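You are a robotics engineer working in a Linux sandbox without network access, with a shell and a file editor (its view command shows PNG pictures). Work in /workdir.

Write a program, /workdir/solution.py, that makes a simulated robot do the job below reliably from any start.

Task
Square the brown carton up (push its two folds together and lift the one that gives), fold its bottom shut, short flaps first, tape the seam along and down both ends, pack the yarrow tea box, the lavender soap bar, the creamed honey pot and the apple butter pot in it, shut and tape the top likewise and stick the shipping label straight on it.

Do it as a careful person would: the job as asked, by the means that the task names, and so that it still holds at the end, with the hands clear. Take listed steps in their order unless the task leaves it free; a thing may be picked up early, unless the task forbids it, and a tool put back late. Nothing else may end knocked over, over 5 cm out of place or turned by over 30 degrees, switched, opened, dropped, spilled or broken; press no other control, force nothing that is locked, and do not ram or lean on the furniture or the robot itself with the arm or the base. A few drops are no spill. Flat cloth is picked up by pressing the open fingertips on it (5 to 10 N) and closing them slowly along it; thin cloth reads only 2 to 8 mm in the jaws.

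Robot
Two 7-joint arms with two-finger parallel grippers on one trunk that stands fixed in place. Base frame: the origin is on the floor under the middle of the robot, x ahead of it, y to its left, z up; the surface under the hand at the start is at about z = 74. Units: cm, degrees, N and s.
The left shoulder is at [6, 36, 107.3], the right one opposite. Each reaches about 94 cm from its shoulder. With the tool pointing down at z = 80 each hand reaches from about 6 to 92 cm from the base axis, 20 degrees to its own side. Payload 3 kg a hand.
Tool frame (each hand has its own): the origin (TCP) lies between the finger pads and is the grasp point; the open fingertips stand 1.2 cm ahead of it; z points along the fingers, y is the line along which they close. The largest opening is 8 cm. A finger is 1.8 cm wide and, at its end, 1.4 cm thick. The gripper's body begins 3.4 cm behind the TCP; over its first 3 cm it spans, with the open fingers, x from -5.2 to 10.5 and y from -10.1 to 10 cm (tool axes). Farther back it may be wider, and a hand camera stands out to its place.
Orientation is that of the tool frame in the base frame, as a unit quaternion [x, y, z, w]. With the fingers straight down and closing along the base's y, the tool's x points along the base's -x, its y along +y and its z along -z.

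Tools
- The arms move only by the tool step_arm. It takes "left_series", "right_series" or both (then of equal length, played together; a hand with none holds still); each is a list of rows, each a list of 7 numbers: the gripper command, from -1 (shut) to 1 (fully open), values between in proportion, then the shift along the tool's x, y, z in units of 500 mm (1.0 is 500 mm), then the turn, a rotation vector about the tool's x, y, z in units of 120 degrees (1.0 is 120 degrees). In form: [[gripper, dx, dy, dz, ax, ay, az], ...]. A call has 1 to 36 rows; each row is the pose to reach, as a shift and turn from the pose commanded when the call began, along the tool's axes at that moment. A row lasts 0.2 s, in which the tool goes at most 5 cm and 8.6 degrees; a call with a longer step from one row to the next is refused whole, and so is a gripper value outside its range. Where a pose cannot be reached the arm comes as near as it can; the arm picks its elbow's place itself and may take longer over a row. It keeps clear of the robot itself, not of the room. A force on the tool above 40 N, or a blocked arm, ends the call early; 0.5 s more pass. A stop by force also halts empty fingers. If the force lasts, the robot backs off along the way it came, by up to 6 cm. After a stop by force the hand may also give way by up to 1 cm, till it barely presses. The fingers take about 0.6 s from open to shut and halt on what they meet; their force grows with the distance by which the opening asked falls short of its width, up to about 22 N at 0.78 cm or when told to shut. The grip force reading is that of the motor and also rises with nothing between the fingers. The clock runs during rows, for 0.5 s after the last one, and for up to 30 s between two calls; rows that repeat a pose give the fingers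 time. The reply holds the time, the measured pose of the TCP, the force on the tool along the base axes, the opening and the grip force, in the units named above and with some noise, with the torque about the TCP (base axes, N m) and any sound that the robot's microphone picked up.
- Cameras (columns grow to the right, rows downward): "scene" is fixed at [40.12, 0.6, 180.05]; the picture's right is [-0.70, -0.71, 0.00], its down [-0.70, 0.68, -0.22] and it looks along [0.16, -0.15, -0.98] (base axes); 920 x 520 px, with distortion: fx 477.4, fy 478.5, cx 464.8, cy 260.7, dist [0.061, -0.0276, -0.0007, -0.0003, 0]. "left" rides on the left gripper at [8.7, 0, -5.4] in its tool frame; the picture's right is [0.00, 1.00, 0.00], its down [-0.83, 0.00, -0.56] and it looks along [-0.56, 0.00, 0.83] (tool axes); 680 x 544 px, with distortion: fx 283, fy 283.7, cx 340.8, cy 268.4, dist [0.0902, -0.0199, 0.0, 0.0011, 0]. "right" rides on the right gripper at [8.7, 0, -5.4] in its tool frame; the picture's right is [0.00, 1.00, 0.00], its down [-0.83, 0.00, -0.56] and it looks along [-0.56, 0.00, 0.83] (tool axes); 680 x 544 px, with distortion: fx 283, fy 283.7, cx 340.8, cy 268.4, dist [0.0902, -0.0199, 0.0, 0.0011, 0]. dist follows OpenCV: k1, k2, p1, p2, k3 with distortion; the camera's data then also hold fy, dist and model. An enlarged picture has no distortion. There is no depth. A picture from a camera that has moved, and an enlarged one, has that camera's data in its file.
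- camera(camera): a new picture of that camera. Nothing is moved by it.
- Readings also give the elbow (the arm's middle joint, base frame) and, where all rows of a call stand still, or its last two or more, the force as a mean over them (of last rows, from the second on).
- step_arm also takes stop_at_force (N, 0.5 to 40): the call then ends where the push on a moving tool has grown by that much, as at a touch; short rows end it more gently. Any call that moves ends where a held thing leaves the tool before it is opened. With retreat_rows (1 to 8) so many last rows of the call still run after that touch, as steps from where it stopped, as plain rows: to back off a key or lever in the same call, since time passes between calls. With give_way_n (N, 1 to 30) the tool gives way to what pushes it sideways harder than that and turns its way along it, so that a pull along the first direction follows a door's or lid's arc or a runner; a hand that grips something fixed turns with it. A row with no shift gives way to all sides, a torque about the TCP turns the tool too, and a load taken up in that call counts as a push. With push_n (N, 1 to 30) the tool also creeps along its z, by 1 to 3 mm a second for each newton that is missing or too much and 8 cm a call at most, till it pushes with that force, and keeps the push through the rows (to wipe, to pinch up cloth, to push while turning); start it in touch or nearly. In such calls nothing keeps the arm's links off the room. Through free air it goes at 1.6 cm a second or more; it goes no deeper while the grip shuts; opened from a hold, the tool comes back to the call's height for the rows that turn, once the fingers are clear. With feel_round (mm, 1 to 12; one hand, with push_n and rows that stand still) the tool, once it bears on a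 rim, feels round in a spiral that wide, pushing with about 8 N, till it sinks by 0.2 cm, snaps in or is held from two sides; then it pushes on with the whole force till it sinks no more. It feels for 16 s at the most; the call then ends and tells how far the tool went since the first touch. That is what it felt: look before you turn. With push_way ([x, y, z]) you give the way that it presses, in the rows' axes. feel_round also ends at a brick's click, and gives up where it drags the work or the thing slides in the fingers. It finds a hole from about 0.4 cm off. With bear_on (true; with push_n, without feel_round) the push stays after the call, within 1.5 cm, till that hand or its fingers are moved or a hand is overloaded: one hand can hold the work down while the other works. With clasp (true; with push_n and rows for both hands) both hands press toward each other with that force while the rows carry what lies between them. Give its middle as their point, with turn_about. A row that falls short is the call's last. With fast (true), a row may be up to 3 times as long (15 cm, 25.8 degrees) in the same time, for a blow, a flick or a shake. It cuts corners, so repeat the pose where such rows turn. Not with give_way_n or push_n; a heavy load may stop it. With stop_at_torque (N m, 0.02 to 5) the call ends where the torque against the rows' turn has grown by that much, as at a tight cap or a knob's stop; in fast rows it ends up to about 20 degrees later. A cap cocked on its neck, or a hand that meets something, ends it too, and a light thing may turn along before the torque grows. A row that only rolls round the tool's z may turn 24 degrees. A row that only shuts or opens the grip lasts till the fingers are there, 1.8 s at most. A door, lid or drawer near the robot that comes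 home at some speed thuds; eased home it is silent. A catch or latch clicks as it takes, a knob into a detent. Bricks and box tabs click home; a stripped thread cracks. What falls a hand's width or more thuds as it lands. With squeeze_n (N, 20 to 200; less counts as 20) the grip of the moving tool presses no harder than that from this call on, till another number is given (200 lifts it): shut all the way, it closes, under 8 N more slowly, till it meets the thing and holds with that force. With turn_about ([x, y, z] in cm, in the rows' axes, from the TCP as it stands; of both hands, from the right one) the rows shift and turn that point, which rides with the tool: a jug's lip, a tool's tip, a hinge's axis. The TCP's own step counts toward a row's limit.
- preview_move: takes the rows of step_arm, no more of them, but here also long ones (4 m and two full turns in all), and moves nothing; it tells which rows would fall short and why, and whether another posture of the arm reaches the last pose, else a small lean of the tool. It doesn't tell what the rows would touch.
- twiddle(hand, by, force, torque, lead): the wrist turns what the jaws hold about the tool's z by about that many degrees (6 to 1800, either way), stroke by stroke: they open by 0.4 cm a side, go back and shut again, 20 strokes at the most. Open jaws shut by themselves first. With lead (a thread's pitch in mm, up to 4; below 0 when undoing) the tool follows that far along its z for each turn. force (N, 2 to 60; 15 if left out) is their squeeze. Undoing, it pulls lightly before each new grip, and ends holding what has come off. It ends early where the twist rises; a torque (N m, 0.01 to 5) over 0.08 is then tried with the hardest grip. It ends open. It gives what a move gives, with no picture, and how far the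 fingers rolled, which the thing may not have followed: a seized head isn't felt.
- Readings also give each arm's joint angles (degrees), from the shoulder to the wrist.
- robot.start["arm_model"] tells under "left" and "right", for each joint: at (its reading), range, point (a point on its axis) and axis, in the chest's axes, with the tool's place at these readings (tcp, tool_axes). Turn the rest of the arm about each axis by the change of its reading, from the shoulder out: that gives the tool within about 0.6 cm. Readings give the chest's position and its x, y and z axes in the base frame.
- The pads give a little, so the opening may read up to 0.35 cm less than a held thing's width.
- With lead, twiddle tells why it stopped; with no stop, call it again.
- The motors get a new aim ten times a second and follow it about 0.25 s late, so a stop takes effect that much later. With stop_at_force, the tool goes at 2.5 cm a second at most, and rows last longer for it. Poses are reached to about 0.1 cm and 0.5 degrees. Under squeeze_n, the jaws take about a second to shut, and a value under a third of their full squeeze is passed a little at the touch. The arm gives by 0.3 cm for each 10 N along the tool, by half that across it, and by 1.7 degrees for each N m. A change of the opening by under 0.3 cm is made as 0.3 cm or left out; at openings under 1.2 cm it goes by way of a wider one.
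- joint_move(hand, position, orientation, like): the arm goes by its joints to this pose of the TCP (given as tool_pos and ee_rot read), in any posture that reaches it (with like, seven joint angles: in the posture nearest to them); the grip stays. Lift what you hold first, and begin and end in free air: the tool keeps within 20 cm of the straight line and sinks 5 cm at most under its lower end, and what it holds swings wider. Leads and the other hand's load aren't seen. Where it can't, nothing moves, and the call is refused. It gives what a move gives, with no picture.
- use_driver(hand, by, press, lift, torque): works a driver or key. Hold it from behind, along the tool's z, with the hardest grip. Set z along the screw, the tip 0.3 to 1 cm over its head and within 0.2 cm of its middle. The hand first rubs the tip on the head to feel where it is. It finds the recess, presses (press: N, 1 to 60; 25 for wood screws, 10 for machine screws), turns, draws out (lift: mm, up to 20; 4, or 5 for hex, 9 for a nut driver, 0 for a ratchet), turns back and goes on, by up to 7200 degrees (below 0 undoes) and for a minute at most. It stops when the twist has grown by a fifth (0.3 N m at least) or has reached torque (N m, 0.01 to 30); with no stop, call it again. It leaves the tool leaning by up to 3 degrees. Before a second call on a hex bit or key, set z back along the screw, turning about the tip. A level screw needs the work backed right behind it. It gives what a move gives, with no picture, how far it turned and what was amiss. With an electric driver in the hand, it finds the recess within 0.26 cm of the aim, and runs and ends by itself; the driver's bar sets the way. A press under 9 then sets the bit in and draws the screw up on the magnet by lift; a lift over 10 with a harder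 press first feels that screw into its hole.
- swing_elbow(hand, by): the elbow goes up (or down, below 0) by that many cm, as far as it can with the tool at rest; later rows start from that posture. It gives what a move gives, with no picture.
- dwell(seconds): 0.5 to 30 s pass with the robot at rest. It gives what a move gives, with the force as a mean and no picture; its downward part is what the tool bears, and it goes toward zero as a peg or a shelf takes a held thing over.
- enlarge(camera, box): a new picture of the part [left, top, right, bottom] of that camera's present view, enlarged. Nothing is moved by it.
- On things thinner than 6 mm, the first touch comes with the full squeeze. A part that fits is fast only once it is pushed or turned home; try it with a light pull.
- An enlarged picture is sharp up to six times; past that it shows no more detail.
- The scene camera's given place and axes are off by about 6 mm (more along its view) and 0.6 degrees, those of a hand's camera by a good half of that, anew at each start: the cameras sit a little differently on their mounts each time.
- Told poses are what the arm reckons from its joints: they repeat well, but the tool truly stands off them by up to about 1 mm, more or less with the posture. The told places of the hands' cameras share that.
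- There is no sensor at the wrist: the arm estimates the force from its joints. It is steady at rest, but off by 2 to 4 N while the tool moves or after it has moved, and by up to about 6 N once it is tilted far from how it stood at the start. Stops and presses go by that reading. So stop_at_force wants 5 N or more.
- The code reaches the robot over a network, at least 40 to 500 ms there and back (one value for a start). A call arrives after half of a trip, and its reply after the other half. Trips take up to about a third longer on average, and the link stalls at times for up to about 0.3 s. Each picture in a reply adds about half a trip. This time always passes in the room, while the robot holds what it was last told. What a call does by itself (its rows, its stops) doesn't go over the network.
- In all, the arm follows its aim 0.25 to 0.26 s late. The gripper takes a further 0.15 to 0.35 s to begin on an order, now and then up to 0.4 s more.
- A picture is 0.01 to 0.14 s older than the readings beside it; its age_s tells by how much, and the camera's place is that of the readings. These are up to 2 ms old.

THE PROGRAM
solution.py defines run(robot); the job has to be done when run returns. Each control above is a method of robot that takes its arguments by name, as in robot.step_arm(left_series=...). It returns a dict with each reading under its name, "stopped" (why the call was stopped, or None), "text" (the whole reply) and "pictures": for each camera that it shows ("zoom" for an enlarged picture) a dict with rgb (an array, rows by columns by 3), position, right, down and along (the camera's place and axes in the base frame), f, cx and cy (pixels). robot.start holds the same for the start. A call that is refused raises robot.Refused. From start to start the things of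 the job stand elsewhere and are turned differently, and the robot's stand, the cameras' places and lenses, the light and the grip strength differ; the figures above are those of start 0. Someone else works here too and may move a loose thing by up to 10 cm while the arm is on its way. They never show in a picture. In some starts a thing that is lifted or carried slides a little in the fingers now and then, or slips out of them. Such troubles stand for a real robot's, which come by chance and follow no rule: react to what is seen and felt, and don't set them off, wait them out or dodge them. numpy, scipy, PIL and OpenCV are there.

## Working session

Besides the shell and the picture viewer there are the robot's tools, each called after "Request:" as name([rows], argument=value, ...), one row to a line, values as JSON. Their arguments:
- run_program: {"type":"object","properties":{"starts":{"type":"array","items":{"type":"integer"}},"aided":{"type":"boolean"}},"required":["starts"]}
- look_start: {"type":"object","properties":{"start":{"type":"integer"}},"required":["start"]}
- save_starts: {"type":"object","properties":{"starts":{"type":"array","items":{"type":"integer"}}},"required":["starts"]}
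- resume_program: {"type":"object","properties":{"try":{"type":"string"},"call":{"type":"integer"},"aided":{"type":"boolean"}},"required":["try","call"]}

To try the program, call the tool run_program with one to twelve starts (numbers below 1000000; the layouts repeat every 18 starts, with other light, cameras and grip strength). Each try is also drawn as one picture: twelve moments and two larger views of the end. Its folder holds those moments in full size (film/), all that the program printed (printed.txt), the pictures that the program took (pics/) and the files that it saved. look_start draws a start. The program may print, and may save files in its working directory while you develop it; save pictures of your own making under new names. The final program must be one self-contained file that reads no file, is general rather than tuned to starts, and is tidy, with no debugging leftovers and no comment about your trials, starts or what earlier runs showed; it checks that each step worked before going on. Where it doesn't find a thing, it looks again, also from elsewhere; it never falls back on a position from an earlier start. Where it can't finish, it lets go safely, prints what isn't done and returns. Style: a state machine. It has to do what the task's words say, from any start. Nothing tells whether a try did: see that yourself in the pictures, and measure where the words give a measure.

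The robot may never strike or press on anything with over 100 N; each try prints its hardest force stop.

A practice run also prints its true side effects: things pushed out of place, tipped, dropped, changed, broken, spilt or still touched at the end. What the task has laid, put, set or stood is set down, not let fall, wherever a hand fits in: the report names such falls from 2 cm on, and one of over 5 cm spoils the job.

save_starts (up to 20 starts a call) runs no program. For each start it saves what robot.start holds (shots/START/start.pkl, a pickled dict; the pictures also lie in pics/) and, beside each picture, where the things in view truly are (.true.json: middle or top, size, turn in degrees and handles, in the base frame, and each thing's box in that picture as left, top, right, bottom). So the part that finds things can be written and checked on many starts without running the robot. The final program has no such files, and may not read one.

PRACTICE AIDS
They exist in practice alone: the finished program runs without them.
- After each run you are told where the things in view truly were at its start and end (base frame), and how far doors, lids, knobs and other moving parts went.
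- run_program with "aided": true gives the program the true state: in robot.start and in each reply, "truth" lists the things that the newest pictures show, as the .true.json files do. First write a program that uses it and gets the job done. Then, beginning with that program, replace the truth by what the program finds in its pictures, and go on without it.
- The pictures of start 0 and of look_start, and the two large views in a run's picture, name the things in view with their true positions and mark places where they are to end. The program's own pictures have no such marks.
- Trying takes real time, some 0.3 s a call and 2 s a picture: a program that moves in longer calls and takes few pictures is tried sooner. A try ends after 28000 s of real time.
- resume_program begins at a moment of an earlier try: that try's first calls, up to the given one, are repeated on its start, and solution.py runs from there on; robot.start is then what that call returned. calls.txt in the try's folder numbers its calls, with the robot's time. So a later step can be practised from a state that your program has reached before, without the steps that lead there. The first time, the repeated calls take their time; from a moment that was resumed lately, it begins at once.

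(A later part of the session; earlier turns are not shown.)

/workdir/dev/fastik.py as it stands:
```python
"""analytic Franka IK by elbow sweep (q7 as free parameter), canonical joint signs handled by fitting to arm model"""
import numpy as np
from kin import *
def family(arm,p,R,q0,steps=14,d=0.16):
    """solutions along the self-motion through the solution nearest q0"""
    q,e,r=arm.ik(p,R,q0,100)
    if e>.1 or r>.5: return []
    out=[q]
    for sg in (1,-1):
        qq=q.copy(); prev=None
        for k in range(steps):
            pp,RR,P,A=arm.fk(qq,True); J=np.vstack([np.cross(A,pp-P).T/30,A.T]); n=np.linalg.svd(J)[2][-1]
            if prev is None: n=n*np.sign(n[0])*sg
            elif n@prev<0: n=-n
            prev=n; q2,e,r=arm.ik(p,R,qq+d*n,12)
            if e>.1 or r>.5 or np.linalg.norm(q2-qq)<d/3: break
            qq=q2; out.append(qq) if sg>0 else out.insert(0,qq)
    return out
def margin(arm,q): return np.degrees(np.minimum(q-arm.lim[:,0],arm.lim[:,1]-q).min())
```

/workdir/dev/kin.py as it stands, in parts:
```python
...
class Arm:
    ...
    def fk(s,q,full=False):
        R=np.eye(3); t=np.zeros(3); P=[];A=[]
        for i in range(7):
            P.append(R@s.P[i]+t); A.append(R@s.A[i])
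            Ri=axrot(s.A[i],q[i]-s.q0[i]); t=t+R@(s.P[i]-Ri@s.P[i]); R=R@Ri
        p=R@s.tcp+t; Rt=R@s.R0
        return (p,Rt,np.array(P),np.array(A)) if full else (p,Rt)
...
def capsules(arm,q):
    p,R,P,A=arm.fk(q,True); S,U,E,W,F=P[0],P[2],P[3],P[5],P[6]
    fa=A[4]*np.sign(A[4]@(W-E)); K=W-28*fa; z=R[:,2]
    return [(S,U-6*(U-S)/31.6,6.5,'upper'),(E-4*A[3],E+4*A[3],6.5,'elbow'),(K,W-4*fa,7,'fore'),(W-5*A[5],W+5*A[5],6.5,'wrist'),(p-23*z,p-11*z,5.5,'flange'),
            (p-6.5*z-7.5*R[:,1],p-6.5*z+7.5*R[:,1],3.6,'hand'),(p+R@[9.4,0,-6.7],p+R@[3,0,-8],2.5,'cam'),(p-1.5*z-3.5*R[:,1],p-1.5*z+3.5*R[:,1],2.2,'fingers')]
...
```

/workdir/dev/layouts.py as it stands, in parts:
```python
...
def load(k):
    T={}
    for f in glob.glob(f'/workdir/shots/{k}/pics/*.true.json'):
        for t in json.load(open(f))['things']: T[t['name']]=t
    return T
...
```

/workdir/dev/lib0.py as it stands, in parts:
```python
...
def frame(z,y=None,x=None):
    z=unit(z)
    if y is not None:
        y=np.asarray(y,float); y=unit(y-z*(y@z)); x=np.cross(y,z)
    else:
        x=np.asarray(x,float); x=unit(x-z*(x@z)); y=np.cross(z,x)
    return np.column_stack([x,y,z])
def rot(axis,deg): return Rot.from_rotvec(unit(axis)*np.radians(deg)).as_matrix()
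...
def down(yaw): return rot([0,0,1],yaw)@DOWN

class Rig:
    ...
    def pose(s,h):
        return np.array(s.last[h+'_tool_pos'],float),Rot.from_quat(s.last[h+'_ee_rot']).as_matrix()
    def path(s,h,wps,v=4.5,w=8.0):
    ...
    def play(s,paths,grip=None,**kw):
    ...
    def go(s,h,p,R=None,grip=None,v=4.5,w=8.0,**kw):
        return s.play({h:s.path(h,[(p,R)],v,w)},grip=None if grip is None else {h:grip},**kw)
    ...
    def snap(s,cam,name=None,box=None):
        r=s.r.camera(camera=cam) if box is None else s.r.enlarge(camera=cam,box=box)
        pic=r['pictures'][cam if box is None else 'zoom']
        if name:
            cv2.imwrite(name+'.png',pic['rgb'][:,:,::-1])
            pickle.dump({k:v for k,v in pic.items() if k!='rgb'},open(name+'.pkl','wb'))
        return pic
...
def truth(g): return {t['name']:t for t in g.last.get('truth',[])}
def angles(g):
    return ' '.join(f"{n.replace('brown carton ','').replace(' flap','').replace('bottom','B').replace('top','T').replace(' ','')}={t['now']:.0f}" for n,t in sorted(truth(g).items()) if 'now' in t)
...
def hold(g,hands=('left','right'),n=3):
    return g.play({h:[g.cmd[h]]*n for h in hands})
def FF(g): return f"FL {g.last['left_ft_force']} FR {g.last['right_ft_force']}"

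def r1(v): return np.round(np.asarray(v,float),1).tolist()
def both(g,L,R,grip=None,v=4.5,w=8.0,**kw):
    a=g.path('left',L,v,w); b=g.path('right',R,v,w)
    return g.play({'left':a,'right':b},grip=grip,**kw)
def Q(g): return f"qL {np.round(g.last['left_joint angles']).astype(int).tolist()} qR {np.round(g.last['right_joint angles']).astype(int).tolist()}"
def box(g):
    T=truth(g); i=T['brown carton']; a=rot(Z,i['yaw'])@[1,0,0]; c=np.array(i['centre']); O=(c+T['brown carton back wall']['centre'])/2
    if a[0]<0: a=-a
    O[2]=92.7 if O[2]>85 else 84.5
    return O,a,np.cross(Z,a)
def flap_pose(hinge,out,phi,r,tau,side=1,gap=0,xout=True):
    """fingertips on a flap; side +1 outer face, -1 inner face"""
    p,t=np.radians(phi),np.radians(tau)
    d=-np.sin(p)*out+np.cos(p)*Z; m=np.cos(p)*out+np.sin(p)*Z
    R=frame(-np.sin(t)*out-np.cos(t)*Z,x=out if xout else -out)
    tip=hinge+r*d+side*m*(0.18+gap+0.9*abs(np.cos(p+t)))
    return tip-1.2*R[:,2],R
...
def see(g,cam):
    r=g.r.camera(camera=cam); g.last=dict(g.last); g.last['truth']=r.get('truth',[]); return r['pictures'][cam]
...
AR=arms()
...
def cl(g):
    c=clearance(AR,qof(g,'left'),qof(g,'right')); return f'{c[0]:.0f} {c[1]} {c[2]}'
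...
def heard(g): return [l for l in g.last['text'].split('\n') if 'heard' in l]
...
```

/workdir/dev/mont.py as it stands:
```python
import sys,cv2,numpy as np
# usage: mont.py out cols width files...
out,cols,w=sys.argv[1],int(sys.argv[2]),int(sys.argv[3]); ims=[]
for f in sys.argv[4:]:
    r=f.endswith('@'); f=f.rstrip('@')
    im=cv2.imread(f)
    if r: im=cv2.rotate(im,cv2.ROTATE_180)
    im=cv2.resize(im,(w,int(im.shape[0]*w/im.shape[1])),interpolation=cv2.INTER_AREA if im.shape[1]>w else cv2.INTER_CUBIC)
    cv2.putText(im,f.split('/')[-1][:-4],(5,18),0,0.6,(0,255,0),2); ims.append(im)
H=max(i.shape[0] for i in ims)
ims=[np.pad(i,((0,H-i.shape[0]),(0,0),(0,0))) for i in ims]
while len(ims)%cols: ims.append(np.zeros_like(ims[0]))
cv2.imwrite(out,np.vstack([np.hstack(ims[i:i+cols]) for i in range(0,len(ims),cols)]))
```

Request:
resume_program(try="runs/040_start11", call=202, aided=true)

```text
start 11: the program ran to its end; ended at 532 s after 60 calls; force stops 1, the hardest at 44 N; side effects: yarrow tea box was let fall 2 cm into its place; picture: runs/041_start11/film.png
truly, at the start (base frame, cm): brown carton middle [58.7, -9.7, 74.2], turned -85.0 degrees; yarrow tea box middle [61.8, 33.3, 75.8], turned 178.0 degrees; brown carton inside top [54.3, -10.1, 82.8], turned -85.0 degrees; lavender soap bar middle [71.1, 12.4, 75.3], turned 124.0 degrees; creamed honey pot middle [52.0, 14.6, 76.0], turned 72.0 degrees; apple butter pot middle [50.4, 30.9, 76.0], turned 98.0 degrees; shipping label middle [85.3, 16.8, 81.5], turned -74.0 degrees; brown carton back wall middle [60.1, -26.7, 75.2], turned to 178.0 degrees (shut 90.0, open 0.0); brown carton left wall middle [58.4, -6.2, 74.9], turned to 2.0 degrees (shut 90.0, open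 0.0); brown carton back top flap middle [69.4, -25.9, 75.2], turned to 0.0 degrees (shut 90.0, open 0.0); brown carton front top flap middle [68.1, -9.0, 74.2], turned to 0.0 degrees (shut 90.0, open 0.0); brown carton back bottom flap middle [50.7, -27.4, 75.2], turned to 0.0 degrees (shut 90.0, open 0.0); brown carton left top flap middle [67.4, -5.5, 74.9], turned to 0.0 degrees (shut 90.0, open 0.0); brown carton right wall middle [60.4, -30.2, 74.5], turned to 2.0 degrees (shut 90.0, open 0.0); brown carton front bottom flap middle [49.4, -10.5, 74.2], turned to 0.0 degrees (shut 90.0, open 0.0); brown carton left bottom flap middle [49.5, -7.0, 74.9], turned to 0.0 degrees (shut 90.0, open 0.0)
truly, at the end (base frame, cm): brown carton middle [58.8, -12.9, 79.2], turned -26.0 degrees; yarrow tea box middle [57.2, -18.4, 76.2], turned 65.0 degrees; lavender soap bar middle [73.4, 14.3, 75.3], turned 130.0 degrees; creamed honey pot middle [52.9, -25.2, 76.4], turned 136.0 degrees; apple butter pot middle [52.7, -25.2, 80.5], turned 162.0 degrees; shipping label middle [85.3, 16.8, 81.5], turned -74.0 degrees; brown carton back top flap middle [50.2, -32.2, 86.5], turned to -59.9 degrees (shut 90.0, open 0.0); brown carton left top flap middle [44.5, -15.7, 88.2], turned to 3.2 degrees (shut 90.0, open 0.0); brown carton right top flap middle [66.3, -26.1, 88.2], turned to -0.0 degrees (shut 90.0, open 0.0); brown carton back wall middle [51.8, -28.8, 79.2], turned to 92.3 degrees (shut 90.0, open 0.0); brown carton front top flap middle [60.4, -9.5, 86.5], turned to -60.0 degrees (shut 90.0, open 0.0); brown carton right wall middle [66.3, -26.2, 79.2], turned to 87.7 degrees (shut 90.0, open 0.0); brown carton left wall middle [44.3, -15.6, 79.2], turned to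 87.7 degrees (shut 90.0, open 0.0); brown carton back bottom flap middle [53.7, -24.9, 74.2], turned to 90.1 degrees (shut 90.0, open 0.0); brown carton left bottom flap middle [48.2, -17.3, 75.0], turned to 95.2 degrees (shut 90.0, open 0.0); brown carton right bottom flap middle [62.3, -24.4, 74.6], turned to 90.9 degrees (shut 90.0, open 0.0)
truly, parts that move: brown carton back wall turns from 90 (shut) to 0 (open) degrees: 178 at the start, 92.2 to 178 on the way, 92.3 at the end; brown carton left wall turns from 90 (shut) to 0 (open) degrees: 2 at the start, 2 to 87.8 on the way, 87.7 at the end; brown carton back top flap turns from 90 (shut) to 0 (open) degrees: 0 at the start, -104.2 to 1 on the way, -59.9 at the end; brown carton front top flap turns from 90 (shut) to 0 (open) degrees: 0 at the start, -104.5 to 1.5 on the way, -60 at the end; brown carton back bottom flap turns from 90 (shut) to 0 (open) degrees: 0 at the start, 0 to 90.3 on the way, 90.1 at the end; brown carton left top flap turns from 90 (shut) to 0 (open) degrees: 0 at the start, -0.1 to 4.5 on the way, 3.2 at the end; brown carton right wall turns from 90 (shut) to 0 (open) degrees: 2 at the start, 2 to 87.8 on the way, 87.7 at the end; brown carton front bottom flap turns from 90 (shut) to 0 (open) degrees: 0 at the start, 0 to 90.5 on the way, 90.4 at the end
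[ 55.3  -20.95  84.5 ] [ 0.89879405 -0.43837115  0.        ]
yarrow tea box w 5.09 17.6 FL [-1.1, -0.7, 3.6] FR [-0.9, 1.0, -0.9]
STOPPED stopped in row 5 (left hand): the arm was blocked (forearm on something outside); the commanded pose is now the measured one
 placed [-1.1, 2.9, 2.4] FL [-1.8, 1.3, 0.6] FR [1.0, 0.7, -0.3] qL [47, 68, 12, 51, -37, 78, -49] qR [-19, -24, -3, 136, -1, 68, -52] 18 flange hand [0.4, -0.4, 2.8]
  {'name': 'yarrow tea box', 'centre': [57.2, -18.4, 76.2], 'size': [9.5, 5.2, 3.6], 'yaw': 65.0, 'tilt': 0, 'foot_top_z': [74.4, 78.0]} [ 55.3  -20.85  84.5 ] []
STOPPED stopped in row 2 (left hand): the force on the tool passed its limit at 44 N (the readings are from after the stop); the commanded pose is now the measured one
lavender soap bar w 0.0 6.5 FL [-1.0, -0.9, 8.0] FR [-0.1, 0.3, -0.2]
 placed [-0.8, 2.4, 1.6] FL [-0.1, 2.2, 3.2] FR [0.0, 0.5, -0.6] qL [42, 61, 14, 62, -32, 70, -52] qR [-19, -24, -3, 136, -1, 68, -52] 20 flange hand [-0.2, 0.0, 0.4]
  None [ 55.3  -20.85  84.5 ] []
creamed honey pot w 5.38 18.2 FL [-1.6, 0.9, 3.2] FR [1.2, 0.5, -0.1]
 placed [-1.2, 1.1, -0.2] FL [-1.3, 1.0, 2.3] FR [-1.1, 1.3, -0.6] qL [45, 59, 7, 71, 20, 44, 98] qR [-19, -24, -3, 136, -1, 68, -52] 24 wrist hand [-0.3, 0.1, 0.5]
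  {'name': 'creamed honey pot', 'centre': [52.9, -25.2, 76.4], 'size': [5.4, 5.4, 4.1], 'yaw': 137.0, 'tilt': 0, 'foot_top_z': [74.3, 78.5]} [ 55.3  -20.85  84.5 ] []
apple butter pot w 5.35 18.7 FL [-0.7, 0.5, 2.4] FR [0.8, 1.1, -0.5]
 placed [-0.3, -0.4, -0.3] FL [-0.9, 0.5, 1.6] FR [-0.3, 0.6, -0.5] qL [44, 56, 8, 73, 19, 46, 100] qR [-19, -24, -3, 136, -1, 68, -52] 22 wrist hand [-0.2, 0.1, 0.5]
  {'name': 'apple butter pot', 'centre': [52.7, -25.2, 80.5], 'size': [5.4, 5.4, 4.1], 'yaw': 162.0, 'tilt': 0, 'foot_top_z': [78.4, 82.6]} [ 55.3  -20.85  84.5 ] []
```

View /workdir/runs/041_start11/film.png

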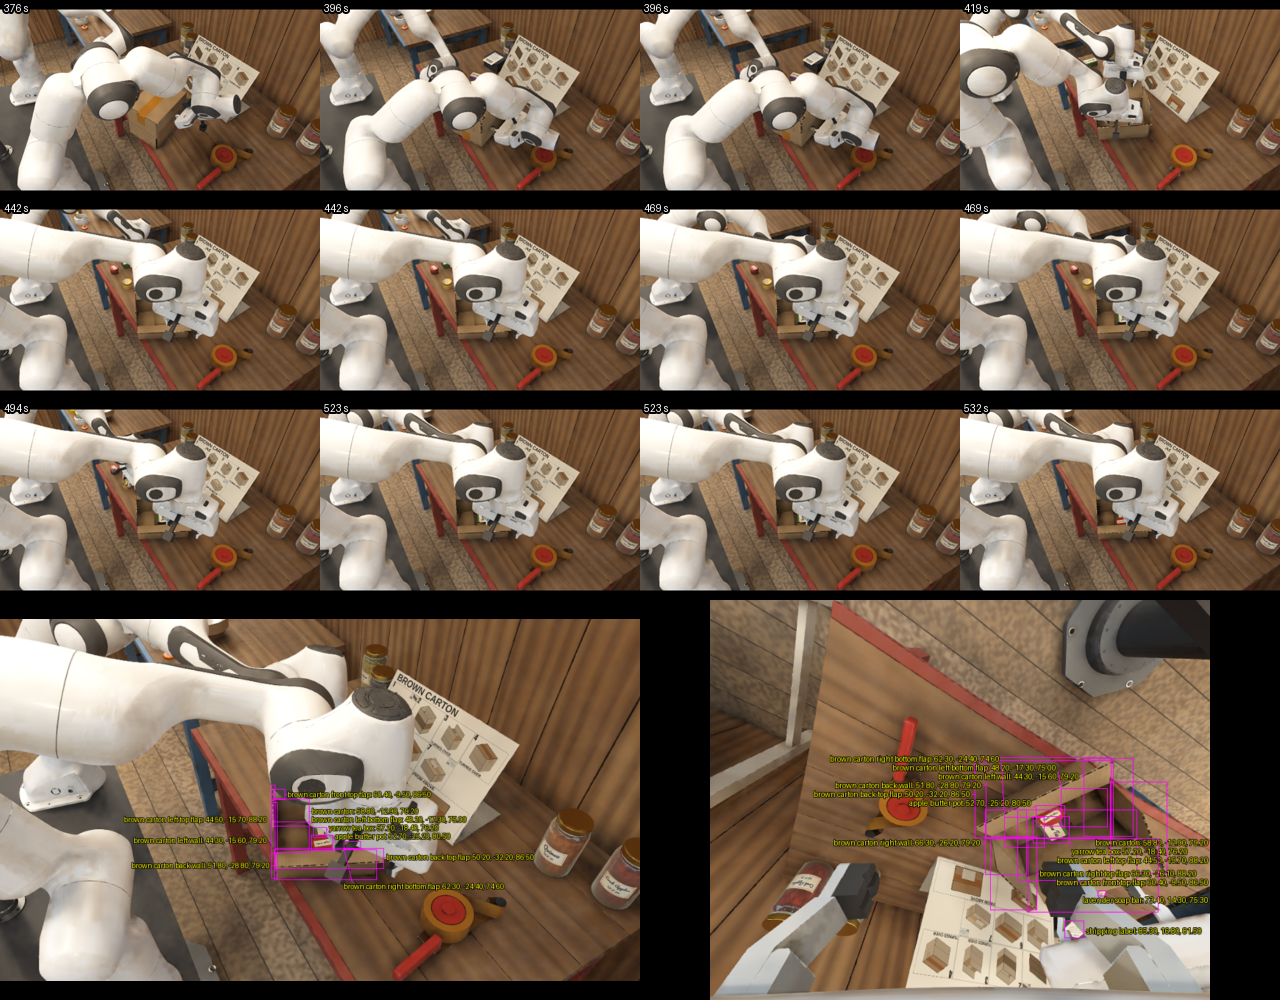

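```bash
cd /workdir
cat > dev/t1.py <<'E'
import sys; sys.path.insert(0,'/workdir/dev')
from lib0 import *
def pitched(c,p):
    p=np.radians(p); return frame(-Z*np.cos(p)+c*np.sin(p),x=c)
def flappts(O,a):
    b=np.cross(Z,a); P=[]
    for s in(-1,1):
        for l in np.linspace(-8.5,8.5,12): P.append(O+s*12.2*a+l*b+8.3*Z)
        for u in np.linspace(-12,12,14): P.append(O+u*a+s*(8.7+7.45)*b+4.3*Z)
    return np.array(P)
def dist(q,P):
    out=[]
    for A_,B_,r,n in capsules(AR['left'],q)[:5]:
        d=B_-A_; t=np.clip((P-A_)@d/(d@d),0,1); out.append((np.linalg.norm(P-A_-t[:,None]*d,axis=1).min()-r,n))
    return min(out)
O=np.array([55.3,-20.9,84.45]); a=rot(Z,-26)@[1,0,0]
for q in([47,68,12,51,-37,78,-49],[42,61,14,62,-32,70,-52],[45,59,7,71,20,44,98]): print(dist(np.radians(q),flappts(O,a)),r1(AR['left'].fk(np.radians(q))[0]))
for ox,oy in((49,-21),(55,-21),(63,-21),(49,-12),(55,-12),(63,-12),(63,-5)):
  for seam in(-35,0,20):
    O=np.array([ox,oy,84.45]); a=rot(Z,seam)@[1,0,0]; b=np.cross(Z,a); s=''
    for lat,p,z in((3.2,28,77.2),(5,20,78.2),(-3.2,28,77.2),(-5,20,78.2)):
        D=O+lat*b; D[2]=z; fam=family(AR['left'],D,pitched(b*np.sign(lat),p),np.radians([42,61,14,62,-32,70,-52] if lat>0 else [45,59,7,71,20,44,98]))
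        if not fam: s+='  none          '; continue
        d=[dist(q,flappts(O,a))[0] for q in fam]; s+=f'  {max(d):5.1f} q4={np.degrees(fam[int(np.argmax(d))][3]):3.0f} '
    print(ox,oy,seam,s)
E
python3 dev/t1.py
```

```text
(np.float64(0.11569893200333592), 'wrist') [56.9, -18.5, 79.9]
(np.float64(2.2283769057444953), 'wrist') [57.0, -17.6, 81.0]
(np.float64(-0.673544723585441), 'wrist') [52.9, -25.8, 79.5]
49 -21 -35    -1.1 q4= 70     0.3 q4= 77    -2.5 q4= 87    -1.0 q4= 85 
49 -21 0     1.8 q4= 54     3.4 q4= 73    -2.5 q4= 91    -1.0 q4= 83 
49 -21 20     3.4 q4= 49     4.1 q4= 75    -2.5 q4= 88   none          
55 -21 -35    -2.0 q4= 54    -0.3 q4= 63    -2.5 q4= 73    -1.0 q4= 70 
55 -21 0   none              2.3 q4= 57    -2.5 q4= 79    -1.0 q4= 70 
55 -21 20   none              4.2 q4= 55    -2.7 q4= 78   none          
63 -21 -35   none            none             -2.9 q4= 27   none          
63 -21 0   none            none             -2.5 q4= 55    -2.1 q4= 34 
63 -21 20   none            none            none            none          
49 -12 -35    -0.5 q4= 93     0.6 q4= 97    -2.3 q4= 99    -1.0 q4=104 
49 -12 0     2.8 q4= 83     3.8 q4= 94    -2.5 q4=110    -1.0 q4=104 
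49 -12 20     3.4 q4= 82     4.2 q4= 96    -2.5 q4=107    -1.0 q4= 99 
55 -12 -35    -1.3 q4= 82    -0.0 q4= 86    -2.5 q4= 93    -1.0 q4= 92 
55 -12 0     1.7 q4= 70     2.9 q4= 83    -2.5 q4=100    -1.0 q4= 93 
55 -12 20     3.4 q4= 66     4.2 q4= 84    -2.5 q4= 97    -1.0 q4= 89 
63 -12 -35    -2.4 q4= 63    -0.8 q4= 67    -2.6 q4= 71    -1.0 q4= 71 
63 -12 0    -0.4 q4= 39     1.6 q4= 62    -2.5 q4= 82    -1.0 q4= 74 
63 -12 20   none              3.6 q4= 59    -2.5 q4= 80    -1.1 q4= 71 
63 -5 -35    -2.0 q4= 80    -0.7 q4= 82    -2.1 q4= 81    -0.7 q4= 82 
63 -5 0     0.5 q4= 67     1.8 q4= 79    -2.5 q4= 95    -1.0 q4= 89 
63 -5 20     2.5 q4= 60     3.9 q4= 77    -2.5 q4= 94    -1.0 q4= 86 
```

```bash
cd /workdir; cat dev/layouts.py; ls runs/008_start*; cat runs/008_start0/solution.py | head -40; cut -c1-600 runs/008_start0/printed.txt
```

```text
import json,glob,numpy as np,cv2,pickle
def load(k):
    T={}
    for f in glob.glob(f'/workdir/shots/{k}/pics/*.true.json'):
        for t in json.load(open(f))['things']: T[t['name']]=t
    return T
if __name__=='__main__':
    tiles=[]
    for k in range(18):
        T=load(k); S=2.9; im=np.full((270,400,3),255,np.uint8)
        def px(x,y): return (int((45-y)*S),int((120-x)*S))
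        def rect(c,s,yaw,col):
            a=np.radians(yaw); e=np.array([np.cos(a),np.sin(a)]); f=np.array([-e[1],e[0]])
            P=[np.array(c[:2])+e*i*s[0]/2+f*j*s[1]/2 for i,j in((1,1),(1,-1),(-1,-1),(-1,1))]
            cv2.polylines(im,[np.array([px(*p) for p in P])],True,col,1,cv2.LINE_AA)
        for x in range(30,121,10): cv2.line(im,px(x,45),px(x,-95),(225,225,225) if x!=60 else (170,170,170))
        for y in range(-90,41,10): cv2.line(im,px(30,y),px(120,y),(225,225,225) if y else (170,170,170))
        row=[k]
        for n,t in T.items():
            if n=='brown carton':
                a=np.radians(t['yaw']); c=np.array(t['centre'][:2])+8.5*np.array([np.cos(a),np.sin(a)]); rect(c,(41,27.4),t['yaw'],(0,80,160)); row+=['carton',t['centre'][:2],t['yaw']]
            elif 'carton' in n: continue
            elif 'size' in t and 'centre' in t:
                rect(t['centre'],t['size'],t['yaw'],(0,0,255) if 'gun' in n else (0,130,0) if 'pot' in n or 'box' in n or 'bar' in n else (150,0,0))
                if 'gun' in n: cv2.line(im,px(t['centre'][0]-24,45),px(t['centre'][0]-24,-95),(0,0,255)); row+=['gun',t['centre'][:2]]
        cv2.putText(im,str(k),(5,15),0,.5,(0,0,0)); tiles.append(im); print(*row, [n for n in T if 'carton' not in n and not any(w in n for w in('pot','box','bar','label','gun'))])
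    cv2.imwrite('/tmp/m.png',np.vstack([np.hstack(tiles[i:i+4]+[np.zeros_like(im)]*(4-len(tiles[i:i+4]))) for i in range(0,18,4)]))
runs/008_start0:
calls.txt
film
film.png
left0.pkl
left0.png
pics
printed.txt
right0.pkl
right0.png
right1.pkl
right1.png
solution.py
truth.json

runs/008_start1:
calls.txt
film
film.png
left0.pkl
left0.png
pics
printed.txt
right0.pkl
right0.png
right1.pkl
right1.png
solution.py
truth.json

runs/008_start2:
calls.txt
film
film.png
left0.pkl
left0.png
pics
printed.txt
right0.pkl
right0.png
right1.pkl
right1.png
solution.py
truth.json

runs/008_start3:
calls.txt
film
film.png
left0.pkl
left0.png
pics
printed.txt
right0.pkl
right0.png
right1.pkl
right1.png
solution.py
truth.json

runs/008_start4:
calls.txt
film
film.png
left0.pkl
left0.png
pics
printed.txt
right0.pkl
right0.png
right1.pkl
right1.png
solution.py
truth.json

runs/008_start5:
calls.txt
film
film.png
left0.pkl
left0.png
pics
printed.txt
right0.pkl
right0.png
right1.pkl
right1.png
solution.py
truth.json
import sys; sys.path.insert(0,'/workdir/dev')
from lib0 import *
def run(robot):
    g=Rig(robot); T={}
    R=DOWN@rot([0,1,0],20)
    for i,(pl,pr) in enumerate([([58,16,112],[58,-52,112]),([50,30,112],[58,-24,112])]):
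        g.play({'left':g.path('left',[(pl,R)]),'right':g.path('right',[(pr,R)])})
        for h in('left','right'):
            if i==1 and h=='left': continue
            g.snap(h,f'{h}{i}')
        g.go('right',pr,R); T.update(truth(g))
    json.dump(T,open('truth.json','w'))
```

```bash
cd /workdir; cat shots/0/pics/000_scene.json | head -c 900; cat > dev/rect.py <<'E'
import sys,json,numpy as np,cv2,pickle
sys.path.insert(0,'/workdir/dev')
from layouts import load
def project(pic,P):
    d=P-np.array(pic['position']); z=d@np.array(pic['along']); x=d@np.array(pic['right'])/z; y=d@np.array(pic['down'])/z
    k1,k2,p1,p2,k3=pic.get('dist',[0]*5); r2=x*x+y*y; m=1+k1*r2+k2*r2**2+k3*r2**3
    u=pic['cx']+pic['f']*(x*m+2*p1*x*y+p2*(r2+2*x*x)); v=pic['cy']+pic.get('fy',pic['f'])*(y*m+p1*(r2+2*y*y)+2*p2*x*y)
    bad=(z<1)|(r2>3); return np.where(bad,-1,u),np.where(bad,-1,v)
def rect(pic,S=3,z=74,x=(30,112),y=(-85,45)):
    X,Y=np.meshgrid(np.arange(x[1],x[0],-1/S),np.arange(y[1],y[0],-1/S),indexing='ij')
    u,v=project(pic,np.dstack([X,Y,np.full_like(X,z)])); return cv2.remap(pic['rgb'][:,:,::-1].copy(),u.astype('f4'),v.astype('f4'),cv2.INTER_LINEAR)
if __name__=='__main__':
    tiles=[]
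    for k in range(18):
        s=pickle.load(open(f'/workdir/shots/{k}/start.pkl','rb')); im=rect(s['pictures']['scene']); S=3
        for x in range(40,111,10): cv2.line(im,(0,(112-x)*S),(8,(112-x)*S),(0,255,255)); cv2.putText(im,str(x),(8,(112-x)*S+3),0,.3,(0,255,255))
        for y in range(-80,41,20): cv2.line(im,((45-y)*S,240),((45-y)*S,246),(0,255,255)); cv2.putText(im,str(y),((45-y)*S-8,236),0,.3,(0,255,255))
        cv2.putText(im,str(k),(355,18),0,.6,(0,255,0),2); tiles.append(im)
    cv2.imwrite('/tmp/m.png',np.vstack([np.hstack(tiles[i:i+3]) for i in range(0,18,3)]))
E
python3 dev/rect.py
```

```text
{"position": [40.12, 0.6, 180.05], "right": [-0.7012, -0.713, 0.0], "down": [-0.6959, 0.6843, -0.2178], "along": [0.1553, -0.1527, -0.976], "f": 477.4, "cx": 464.8, "cy": 260.7, "fy": 478.5, "dist": [0.061, -0.0276, -0.0007, -0.0003, 0], "model": "radial", "age_s": 0.092}
```

View /tmp/m.png

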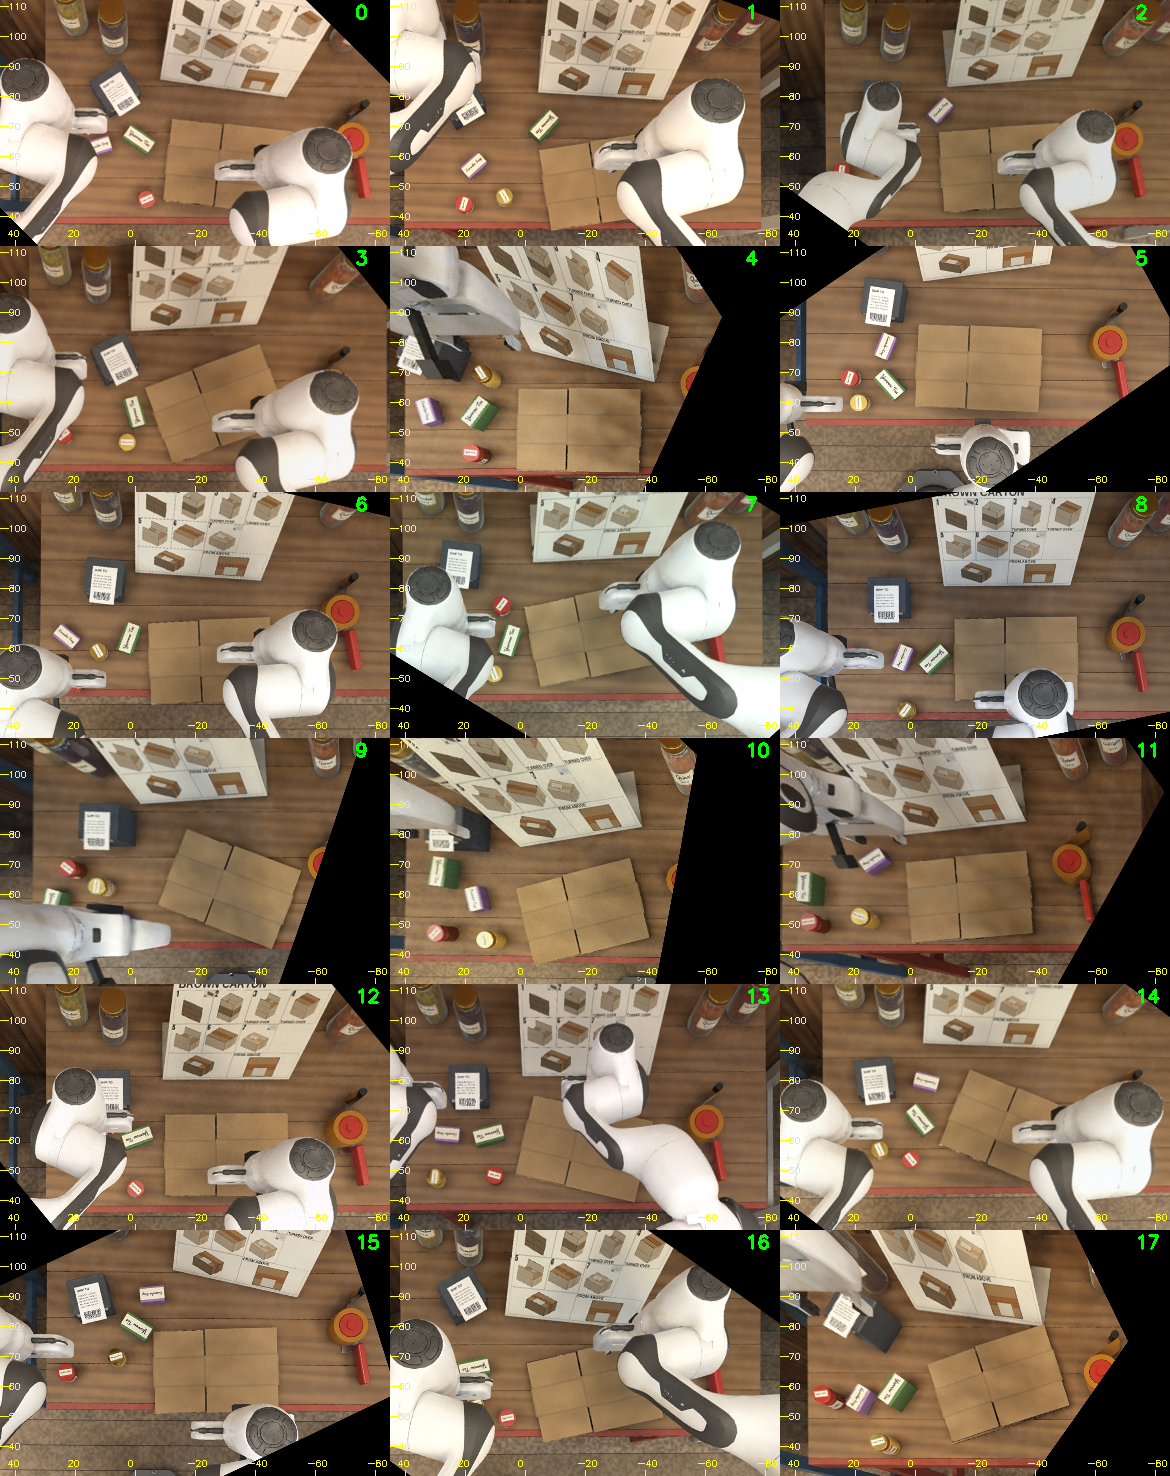

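```bash
cd /workdir; cat >> dev/lib0.py <<'E'
def pitched(c,p):
    p=np.radians(p); return frame(-Z*np.cos(p)+c*np.sin(p),x=c)
def hz(y): return rot(Z,y)@[1,0,0]
def pair(g,fl,fr,ph,v=1.6):
    return g.play({'left':g.path('left',[fl(p) for p in ph],v),'right':g.path('right',[fr(p) for p in ph],v)})
up=lambda P,d:(P[0]+d*Z,P[1])
E
cat > solution.py <<'E'
import sys; sys.path.insert(0,'/workdir/dev')
from lib0 import *
def run(robot):
    g=Rig(robot); see(g,'left'); O,a,b=box(g); print(O,a)
    fl=lambda p,gap=0:flap_pose(O+8.7*b,b,p,6.5,15,-1,gap); fr=lambda p,gap=0:flap_pose(O-8.7*b,-b,p,6.5,15,-1,gap)
    both(g,[fl(-40)],[fr(-40)]); pair(g,fl,fr,np.arange(-40,-121,-8)); print(angles(g),FF(g)); robot.dwell(seconds=5)
    pair(g,fl,fr,np.arange(-110,-49,10)); both(g,[up(fl(-50),14)],[up(fr(-50),14)]); print(angles(g))
    g.go('right',[45,-52,112],down(30)); g.go('left',[58,18,108],down(0)@rot([0,1,0],20)); see(g,'left'); T=truth(g); O,a,b=box(g)
    sy=np.degrees(np.arctan2(a[1],a[0])); yaw=[0]
    def turn(p,y,pit):
        wps=[(g.cmd['left'][0]+(p-g.cmd['left'][0])*k/4,None) for k in range(1,5)]
        wps=[(w[0],pitched(-hz(yaw[0]+(y-yaw[0])*(k+1)/4),pit)) for k,w in enumerate(wps)]; yaw[0]=y
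        g.play({'left':g.path('left',wps)})
    for name,h,dep,pit,lat,off,base in(('yarrow tea box',3.6,.8,12,3.3,3,0),('lavender soap bar',2.6,.7,12,3.5,2.3,3.6),('creamed honey pot',4.1,.4,18,-5.0,0,0),('apple butter pot',4.1,.8,18,-5.0,0,4.1)):
        yp=sy+90
        for hgt in(94,84):
            t=T[name]; y=0 if 'pot' in name else (t['yaw']+110)%180-110; P=np.array([*t['centre'][:2],74+h-dep])-off*hz(y)
            turn(np.array([*P[:2],hgt]),y,pit); see(g,'left'); T.update(truth(g)); print(T[name]['centre'],T[name]['yaw'])
        g.go('left',P+3*Z,grip=1); g.go('left',P,v=1.5); g.play({'left':[g.cmd['left']]},grip={'left':-1},squeeze_n=20); hold(g,('left',),4)
        print(name,'w',g.last['left_width'],g.last['left_finger_force'],FF(g))
        g.go('left',np.array([*P[:2],100])); D=np.array([*(O+(lat-off)*b)[:2],74.35+base+h-dep-.3]); turn(np.array([*D[:2],100]),yp,pit)
        g.snap('left','h_'+name[:4]); g.go('left',D+3*Z); f0=g.last['left_ft_force']; g.go('left',D,v=.7); print(' placed',f0,FF(g),Q(g),cl(g),r1(g.pose('left')[0]-D))
        g.play({'left':[g.cmd['left']]*4},grip={'left':1}); g.go('left',np.array([*D[:2],100])); g.snap('left','p_'+name[:4]); see(g,'left'); print(' ',truth(g).get(name),box(g)[0],heard(g))
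E
```

```text
(no output)
```

Request:
resume_program(try="runs/040_start11", call=202, aided=true)

```text
start 11: the program ran to its end; ended at 552 s after 77 calls; force stops 0; side effects: none; picture: runs/042_start11/film.png
truly, at the start (base frame, cm): brown carton middle [58.7, -9.7, 74.2], turned -85.0 degrees; yarrow tea box middle [61.8, 33.3, 75.8], turned 178.0 degrees; brown carton inside top [54.3, -10.1, 82.8], turned -85.0 degrees; lavender soap bar middle [71.1, 12.4, 75.3], turned 124.0 degrees; creamed honey pot middle [52.0, 14.6, 76.0], turned 72.0 degrees; apple butter pot middle [50.4, 30.9, 76.0], turned 98.0 degrees; shipping label middle [85.3, 16.8, 81.5], turned -74.0 degrees; brown carton back wall middle [60.1, -26.7, 75.2], turned to 178.0 degrees (shut 90.0, open 0.0); brown carton left wall middle [58.4, -6.2, 74.9], turned to 2.0 degrees (shut 90.0, open 0.0); brown carton back top flap middle [69.4, -25.9, 75.2], turned to 0.0 degrees (shut 90.0, open 0.0); brown carton front top flap middle [68.1, -9.0, 74.2], turned to 0.0 degrees (shut 90.0, open 0.0); brown carton back bottom flap middle [50.7, -27.4, 75.2], turned to 0.0 degrees (shut 90.0, open 0.0); brown carton left top flap middle [67.4, -5.5, 74.9], turned to 0.0 degrees (shut 90.0, open 0.0); brown carton right wall middle [60.4, -30.2, 74.5], turned to 2.0 degrees (shut 90.0, open 0.0); brown carton front bottom flap middle [49.4, -10.5, 74.2], turned to 0.0 degrees (shut 90.0, open 0.0); brown carton left bottom flap middle [49.5, -7.0, 74.9], turned to 0.0 degrees (shut 90.0, open 0.0)
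truly, at the end (base frame, cm): brown carton middle [58.8, -13.0, 79.2], turned -26.0 degrees; yarrow tea box middle [56.9, -17.7, 76.2], turned -116.0 degrees; lavender soap bar middle [57.0, -18.0, 79.3], turned -117.0 degrees; creamed honey pot middle [53.2, -25.3, 76.4], turned 136.0 degrees; apple butter pot middle [53.1, -25.4, 80.5], turned 164.0 degrees; shipping label middle [85.3, 16.8, 81.5], turned -74.0 degrees; brown carton back top flap middle [50.0, -32.5, 85.8], turned to -69.8 degrees (shut 90.0, open 0.0); brown carton left top flap middle [44.4, -15.6, 88.2], turned to -0.0 degrees (shut 90.0, open 0.0); brown carton right top flap middle [66.3, -26.2, 88.2], turned to -0.0 degrees (shut 90.0, open 0.0); brown carton back wall middle [51.8, -28.8, 79.2], turned to 92.3 degrees (shut 90.0, open 0.0); brown carton front top flap middle [60.6, -9.3, 85.8], turned to -69.2 degrees (shut 90.0, open 0.0); brown carton left wall middle [44.4, -15.6, 79.2], turned to 87.7 degrees (shut 90.0, open 0.0); brown carton right wall middle [66.3, -26.3, 79.2], turned to 87.7 degrees (shut 90.0, open 0.0); brown carton back bottom flap middle [53.7, -25.0, 74.2], turned to 90.0 degrees (shut 90.0, open 0.0); brown carton left bottom flap middle [48.3, -17.3, 75.0], turned to 95.3 degrees (shut 90.0, open 0.0); brown carton right bottom flap middle [62.3, -24.5, 74.8], turned to 92.7 degrees (shut 90.0, open 0.0)
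truly, parts that move: brown carton back wall turns from 90 (shut) to 0 (open) degrees: 178 at the start, 92.3 to 178 on the way, 92.3 at the end; brown carton left wall turns from 90 (shut) to 0 (open) degrees: 2 at the start, 2 to 87.7 on the way, 87.7 at the end; brown carton back top flap turns from 90 (shut) to 0 (open) degrees: 0 at the start, -117.6 to 0 on the way, -69.8 at the end; brown carton front top flap turns from 90 (shut) to 0 (open) degrees: 0 at the start, -116.7 to 0 on the way, -69.2 at the end; brown carton back bottom flap turns from 90 (shut) to 0 (open) degrees: 0 at the start, 0 to 90.1 on the way, 90 at the end; brown carton left top flap turns from 90 (shut) to 0 (open) degrees: 0 at the start, 0 to 0 on the way, -0 at the end; brown carton right wall turns from 90 (shut) to 0 (open) degrees: 2 at the start, 2 to 87.7 on the way, 87.7 at the end; brown carton front bottom flap turns from 90 (shut) to 0 (open) degrees: 0 at the start, 0 to 90.4 on the way, 90.3 at the end
[ 55.3  -20.95  84.5 ] [ 0.89879405 -0.43837115  0.        ]
backB=90 backT=-118 backwall=92 frontB=90 frontT=-116 leftB=95 leftwall=88 rightB=93 rightT=-0 rightwall=88 FL [-0.1, 3.7, 7.5] FR [-0.9, 0.5, 5.4]
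backB=90 backT=-70 backwall=92 frontB=90 frontT=-69 leftB=95 leftT=-0 leftwall=88 rightT=-0 rightwall=88
[61.8, 33.3, 75.8] 178.0
[61.8, 33.3, 75.8] 178.0
yarrow tea box w 5.09 18.2 FL [-0.7, 1.2, 2.1] FR [0.0, -0.3, 0.9]
 placed [-0.4, 0.6, 2.6] FL [-3.2, 3.3, 12.0] FR [0.5, 0.6, 1.0] qL [44, 58, 4, 75, 10, 44, 103] qR [-18, -24, -4, 136, -1, 67, -51] 27 wrist hand [0.0, 0.1, 0.5]
  {'name': 'yarrow tea box', 'centre': [56.8, -17.7, 76.2], 'size': [9.5, 5.2, 3.6], 'yaw': -116.0, 'tilt': 0, 'foot_top_z': [74.3, 78.0]} [ 55.3 -20.9  84.5] []
[71.1, 12.4, 75.3] 124.0
[71.1, 12.4, 75.3] 124.0
lavender soap bar w 5.02 17.6 FL [-9.9, 0.2, 20.0] FR [1.5, 0.2, 0.2]
 placed [0.8, 1.3, 0.7] FL [-3.2, 4.6, 19.1] FR [0.5, 0.9, 0.8] qL [43, 54, 4, 77, 11, 46, 102] qR [-18, -24, -4, 136, -1, 67, -51] 26 wrist hand [0.2, -0.0, 1.0]
  {'name': 'lavender soap bar', 'centre': [57.0, -18.0, 79.3], 'size': [8.0, 5.0, 2.6], 'yaw': -117.0, 'tilt': 0, 'foot_top_z': [78.0, 80.6]} [ 55.3 -20.9  84.5] []
[52.0, 14.6, 76.0] 72.0
[52.0, 14.6, 76.0] 72.0
creamed honey pot w 5.38 18.3 FL [-1.3, 0.9, 2.7] FR [-0.9, 1.1, -0.4]
 placed [-0.3, 0.3, 0.0] FL [-1.1, 1.1, 9.6] FR [0.5, 2.0, -0.7] qL [44, 60, 8, 70, 14, 44, 102] qR [-18, -24, -4, 136, -2, 67, -51] 24 wrist hand [0.0, 0.0, 0.4]
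  {'name': 'creamed honey pot', 'centre': [53.2, -25.3, 76.4], 'size': [5.4, 5.4, 4.1], 'yaw': 136.0, 'tilt': 0, 'foot_top_z': [74.3, 78.4]} [ 55.3 -20.9  84.5] []
[50.4, 30.9, 76.0] 98.0
[50.4, 30.9, 76.0] 98.0
apple butter pot w 5.36 18.5 FL [-0.4, 0.9, 4.1] FR [-0.3, -0.1, 0.8]
 placed [-0.3, 0.5, -1.4] FL [-3.0, 2.3, 10.1] FR [-0.7, -0.5, -0.4] qL [43, 56, 10, 72, 12, 46, 104] qR [-18, -24, -4, 136, -2, 67, -51] 22 wrist hand [0.1, -0.0, 0.5]
  {'name': 'apple butter pot', 'centre': [53.1, -25.4, 80.5], 'size': [5.4, 5.4, 4.1], 'yaw': 164.0, 'tilt': 0, 'foot_top_z': [78.4, 82.5]} [ 55.3 -20.9  84.5] []
```

```bash
cd /workdir; ls runs/042_start11/pics | grep png; python3 - <<'E'
import sys; sys.path.insert(0,'dev')
from layouts import load
for k in range(18):
    T=load(k); 
    if 'label feeder' in T: print(k,{a:b for a,b in T['label feeder'].items() if a!='box'},T['shipping label']['centre'],T['shipping label']['yaw'])
E
cd runs/042_start11; f=($(ls pics/*left.png)); python3 ../../dev/mont.py /tmp/m.png 3 450 ${f[7]} ${f[8]} h_yarr.png h_crea.png h_appl.png p_appl.png
```

```text
260_left.png
261_left.png
269_left.png
271_left.png
274_left.png
281_left.png
286_left.png
287_left.png
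290_left.png
292_left.png
299_left.png
304_left.png
305_left.png
308_left.png
310_left.png
317_left.png
322_left.png
323_left.png
325_left.png
328_left.png
335_left.png
340_left.png
341_left.png
0 {'name': 'label feeder', 'centre': [79.2, 6.4, 77.7], 'size': [12.0, 11.8, 7.5], 'yaw': -57.0, 'tilt': 0, 'foot_top_z': [74.0, 81.5]} [77.0, 5.0, 81.5] -57.0
1 {'name': 'label feeder', 'centre': [77.1, 20.0, 77.7], 'size': [12.0, 11.8, 7.5], 'yaw': -59.0, 'tilt': 0, 'foot_top_z': [74.0, 81.5]} [74.9, 18.7, 81.5] -59.0
2 {'name': 'label feeder', 'centre': [76.8, 11.5, 77.7], 'size': [12.0, 11.8, 7.5], 'yaw': -92.0, 'tilt': 0, 'foot_top_z': [74.0, 81.5]} [74.2, 11.6, 81.5] -92.0
3 {'name': 'label feeder', 'centre': [72.3, 6.2, 77.7], 'size': [12.0, 11.8, 7.5], 'yaw': -64.0, 'tilt': 0, 'foot_top_z': [74.0, 81.5]} [70.0, 5.0, 81.5] -64.0
4 {'name': 'label feeder', 'centre': [74.6, 25.2, 77.7], 'size': [12.0, 11.8, 7.5], 'yaw': -112.0, 'tilt': 0, 'foot_top_z': [74.0, 81.5]} [72.2, 26.2, 81.5] -112.0
5 {'name': 'label feeder', 'centre': [91.6, 8.2, 77.7], 'size': [12.0, 11.8, 7.5], 'yaw': -98.0, 'tilt': 0, 'foot_top_z': [74.0, 81.5]} [89.0, 8.6, 81.5] -98.0
6 {'name': 'label feeder', 'centre': [83.8, 7.7, 77.7], 'size': [12.0, 11.8, 7.5], 'yaw': -96.0, 'tilt': 0, 'foot_top_z': [74.0, 81.5]} [81.3, 8.0, 81.5] -96.0
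7 {'name': 'label feeder', 'centre': [84.8, 20.1, 77.7], 'size': [12.0, 11.8, 7.5], 'yaw': -97.0, 'tilt': 0, 'foot_top_z': [74.0, 81.5]} [82.2, 20.4, 81.5] -97.0
8 {'name': 'label feeder', 'centre': [75.6, 8.0, 77.7], 'size': [12.0, 11.8, 7.5], 'yaw': -90.0, 'tilt': 0, 'foot_top_z': [74.0, 81.5]} [73.0, 8.0, 81.5] -90.0
9 {'name': 'label feeder', 'centre': [80.8, 6.2, 77.7], 'size': [12.0, 11.8, 7.5], 'yaw': -92.0, 'tilt': 0, 'foot_top_z': [74.0, 81.5]} [78.2, 6.3, 81.5] -92.0
10 {'name': 'label feeder', 'centre': [79.9, 21.2, 77.7], 'size': [12.0, 11.8, 7.5], 'yaw': -92.0, 'tilt': 0, 'foot_top_z': [74.0, 81.5]} [77.3, 21.2, 81.5] -92.0
12 {'name': 'label feeder', 'centre': [75.6, 8.0, 77.7], 'size': [12.0, 11.8, 7.5], 'yaw': -90.0, 'tilt': 0, 'foot_top_z': [74.0, 81.5]} [73.0, 8.0, 81.5] -90.0
14 {'name': 'label feeder', 'centre': [78.4, 11.9, 77.7], 'size': [12.0, 11.8, 7.5], 'yaw': -83.0, 'tilt': 0, 'foot_top_z': [74.0, 81.5]} [75.8, 11.6, 81.5] -83.0
15 {'name': 'label feeder', 'centre': [86.9, 14.0, 77.7], 'size': [12.0, 11.8, 7.5], 'yaw': -76.0, 'tilt': 0, 'foot_top_z': [74.0, 81.5]} [84.3, 13.4, 81.5] -76.0
17 {'name': 'label feeder', 'centre': [75.8, 11.4, 77.7], 'size': [12.0, 11.8, 7.5], 'yaw': -121.0, 'tilt': 0, 'foot_top_z': [74.0, 81.5]} [73.6, 12.8, 81.5] -121.0
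```

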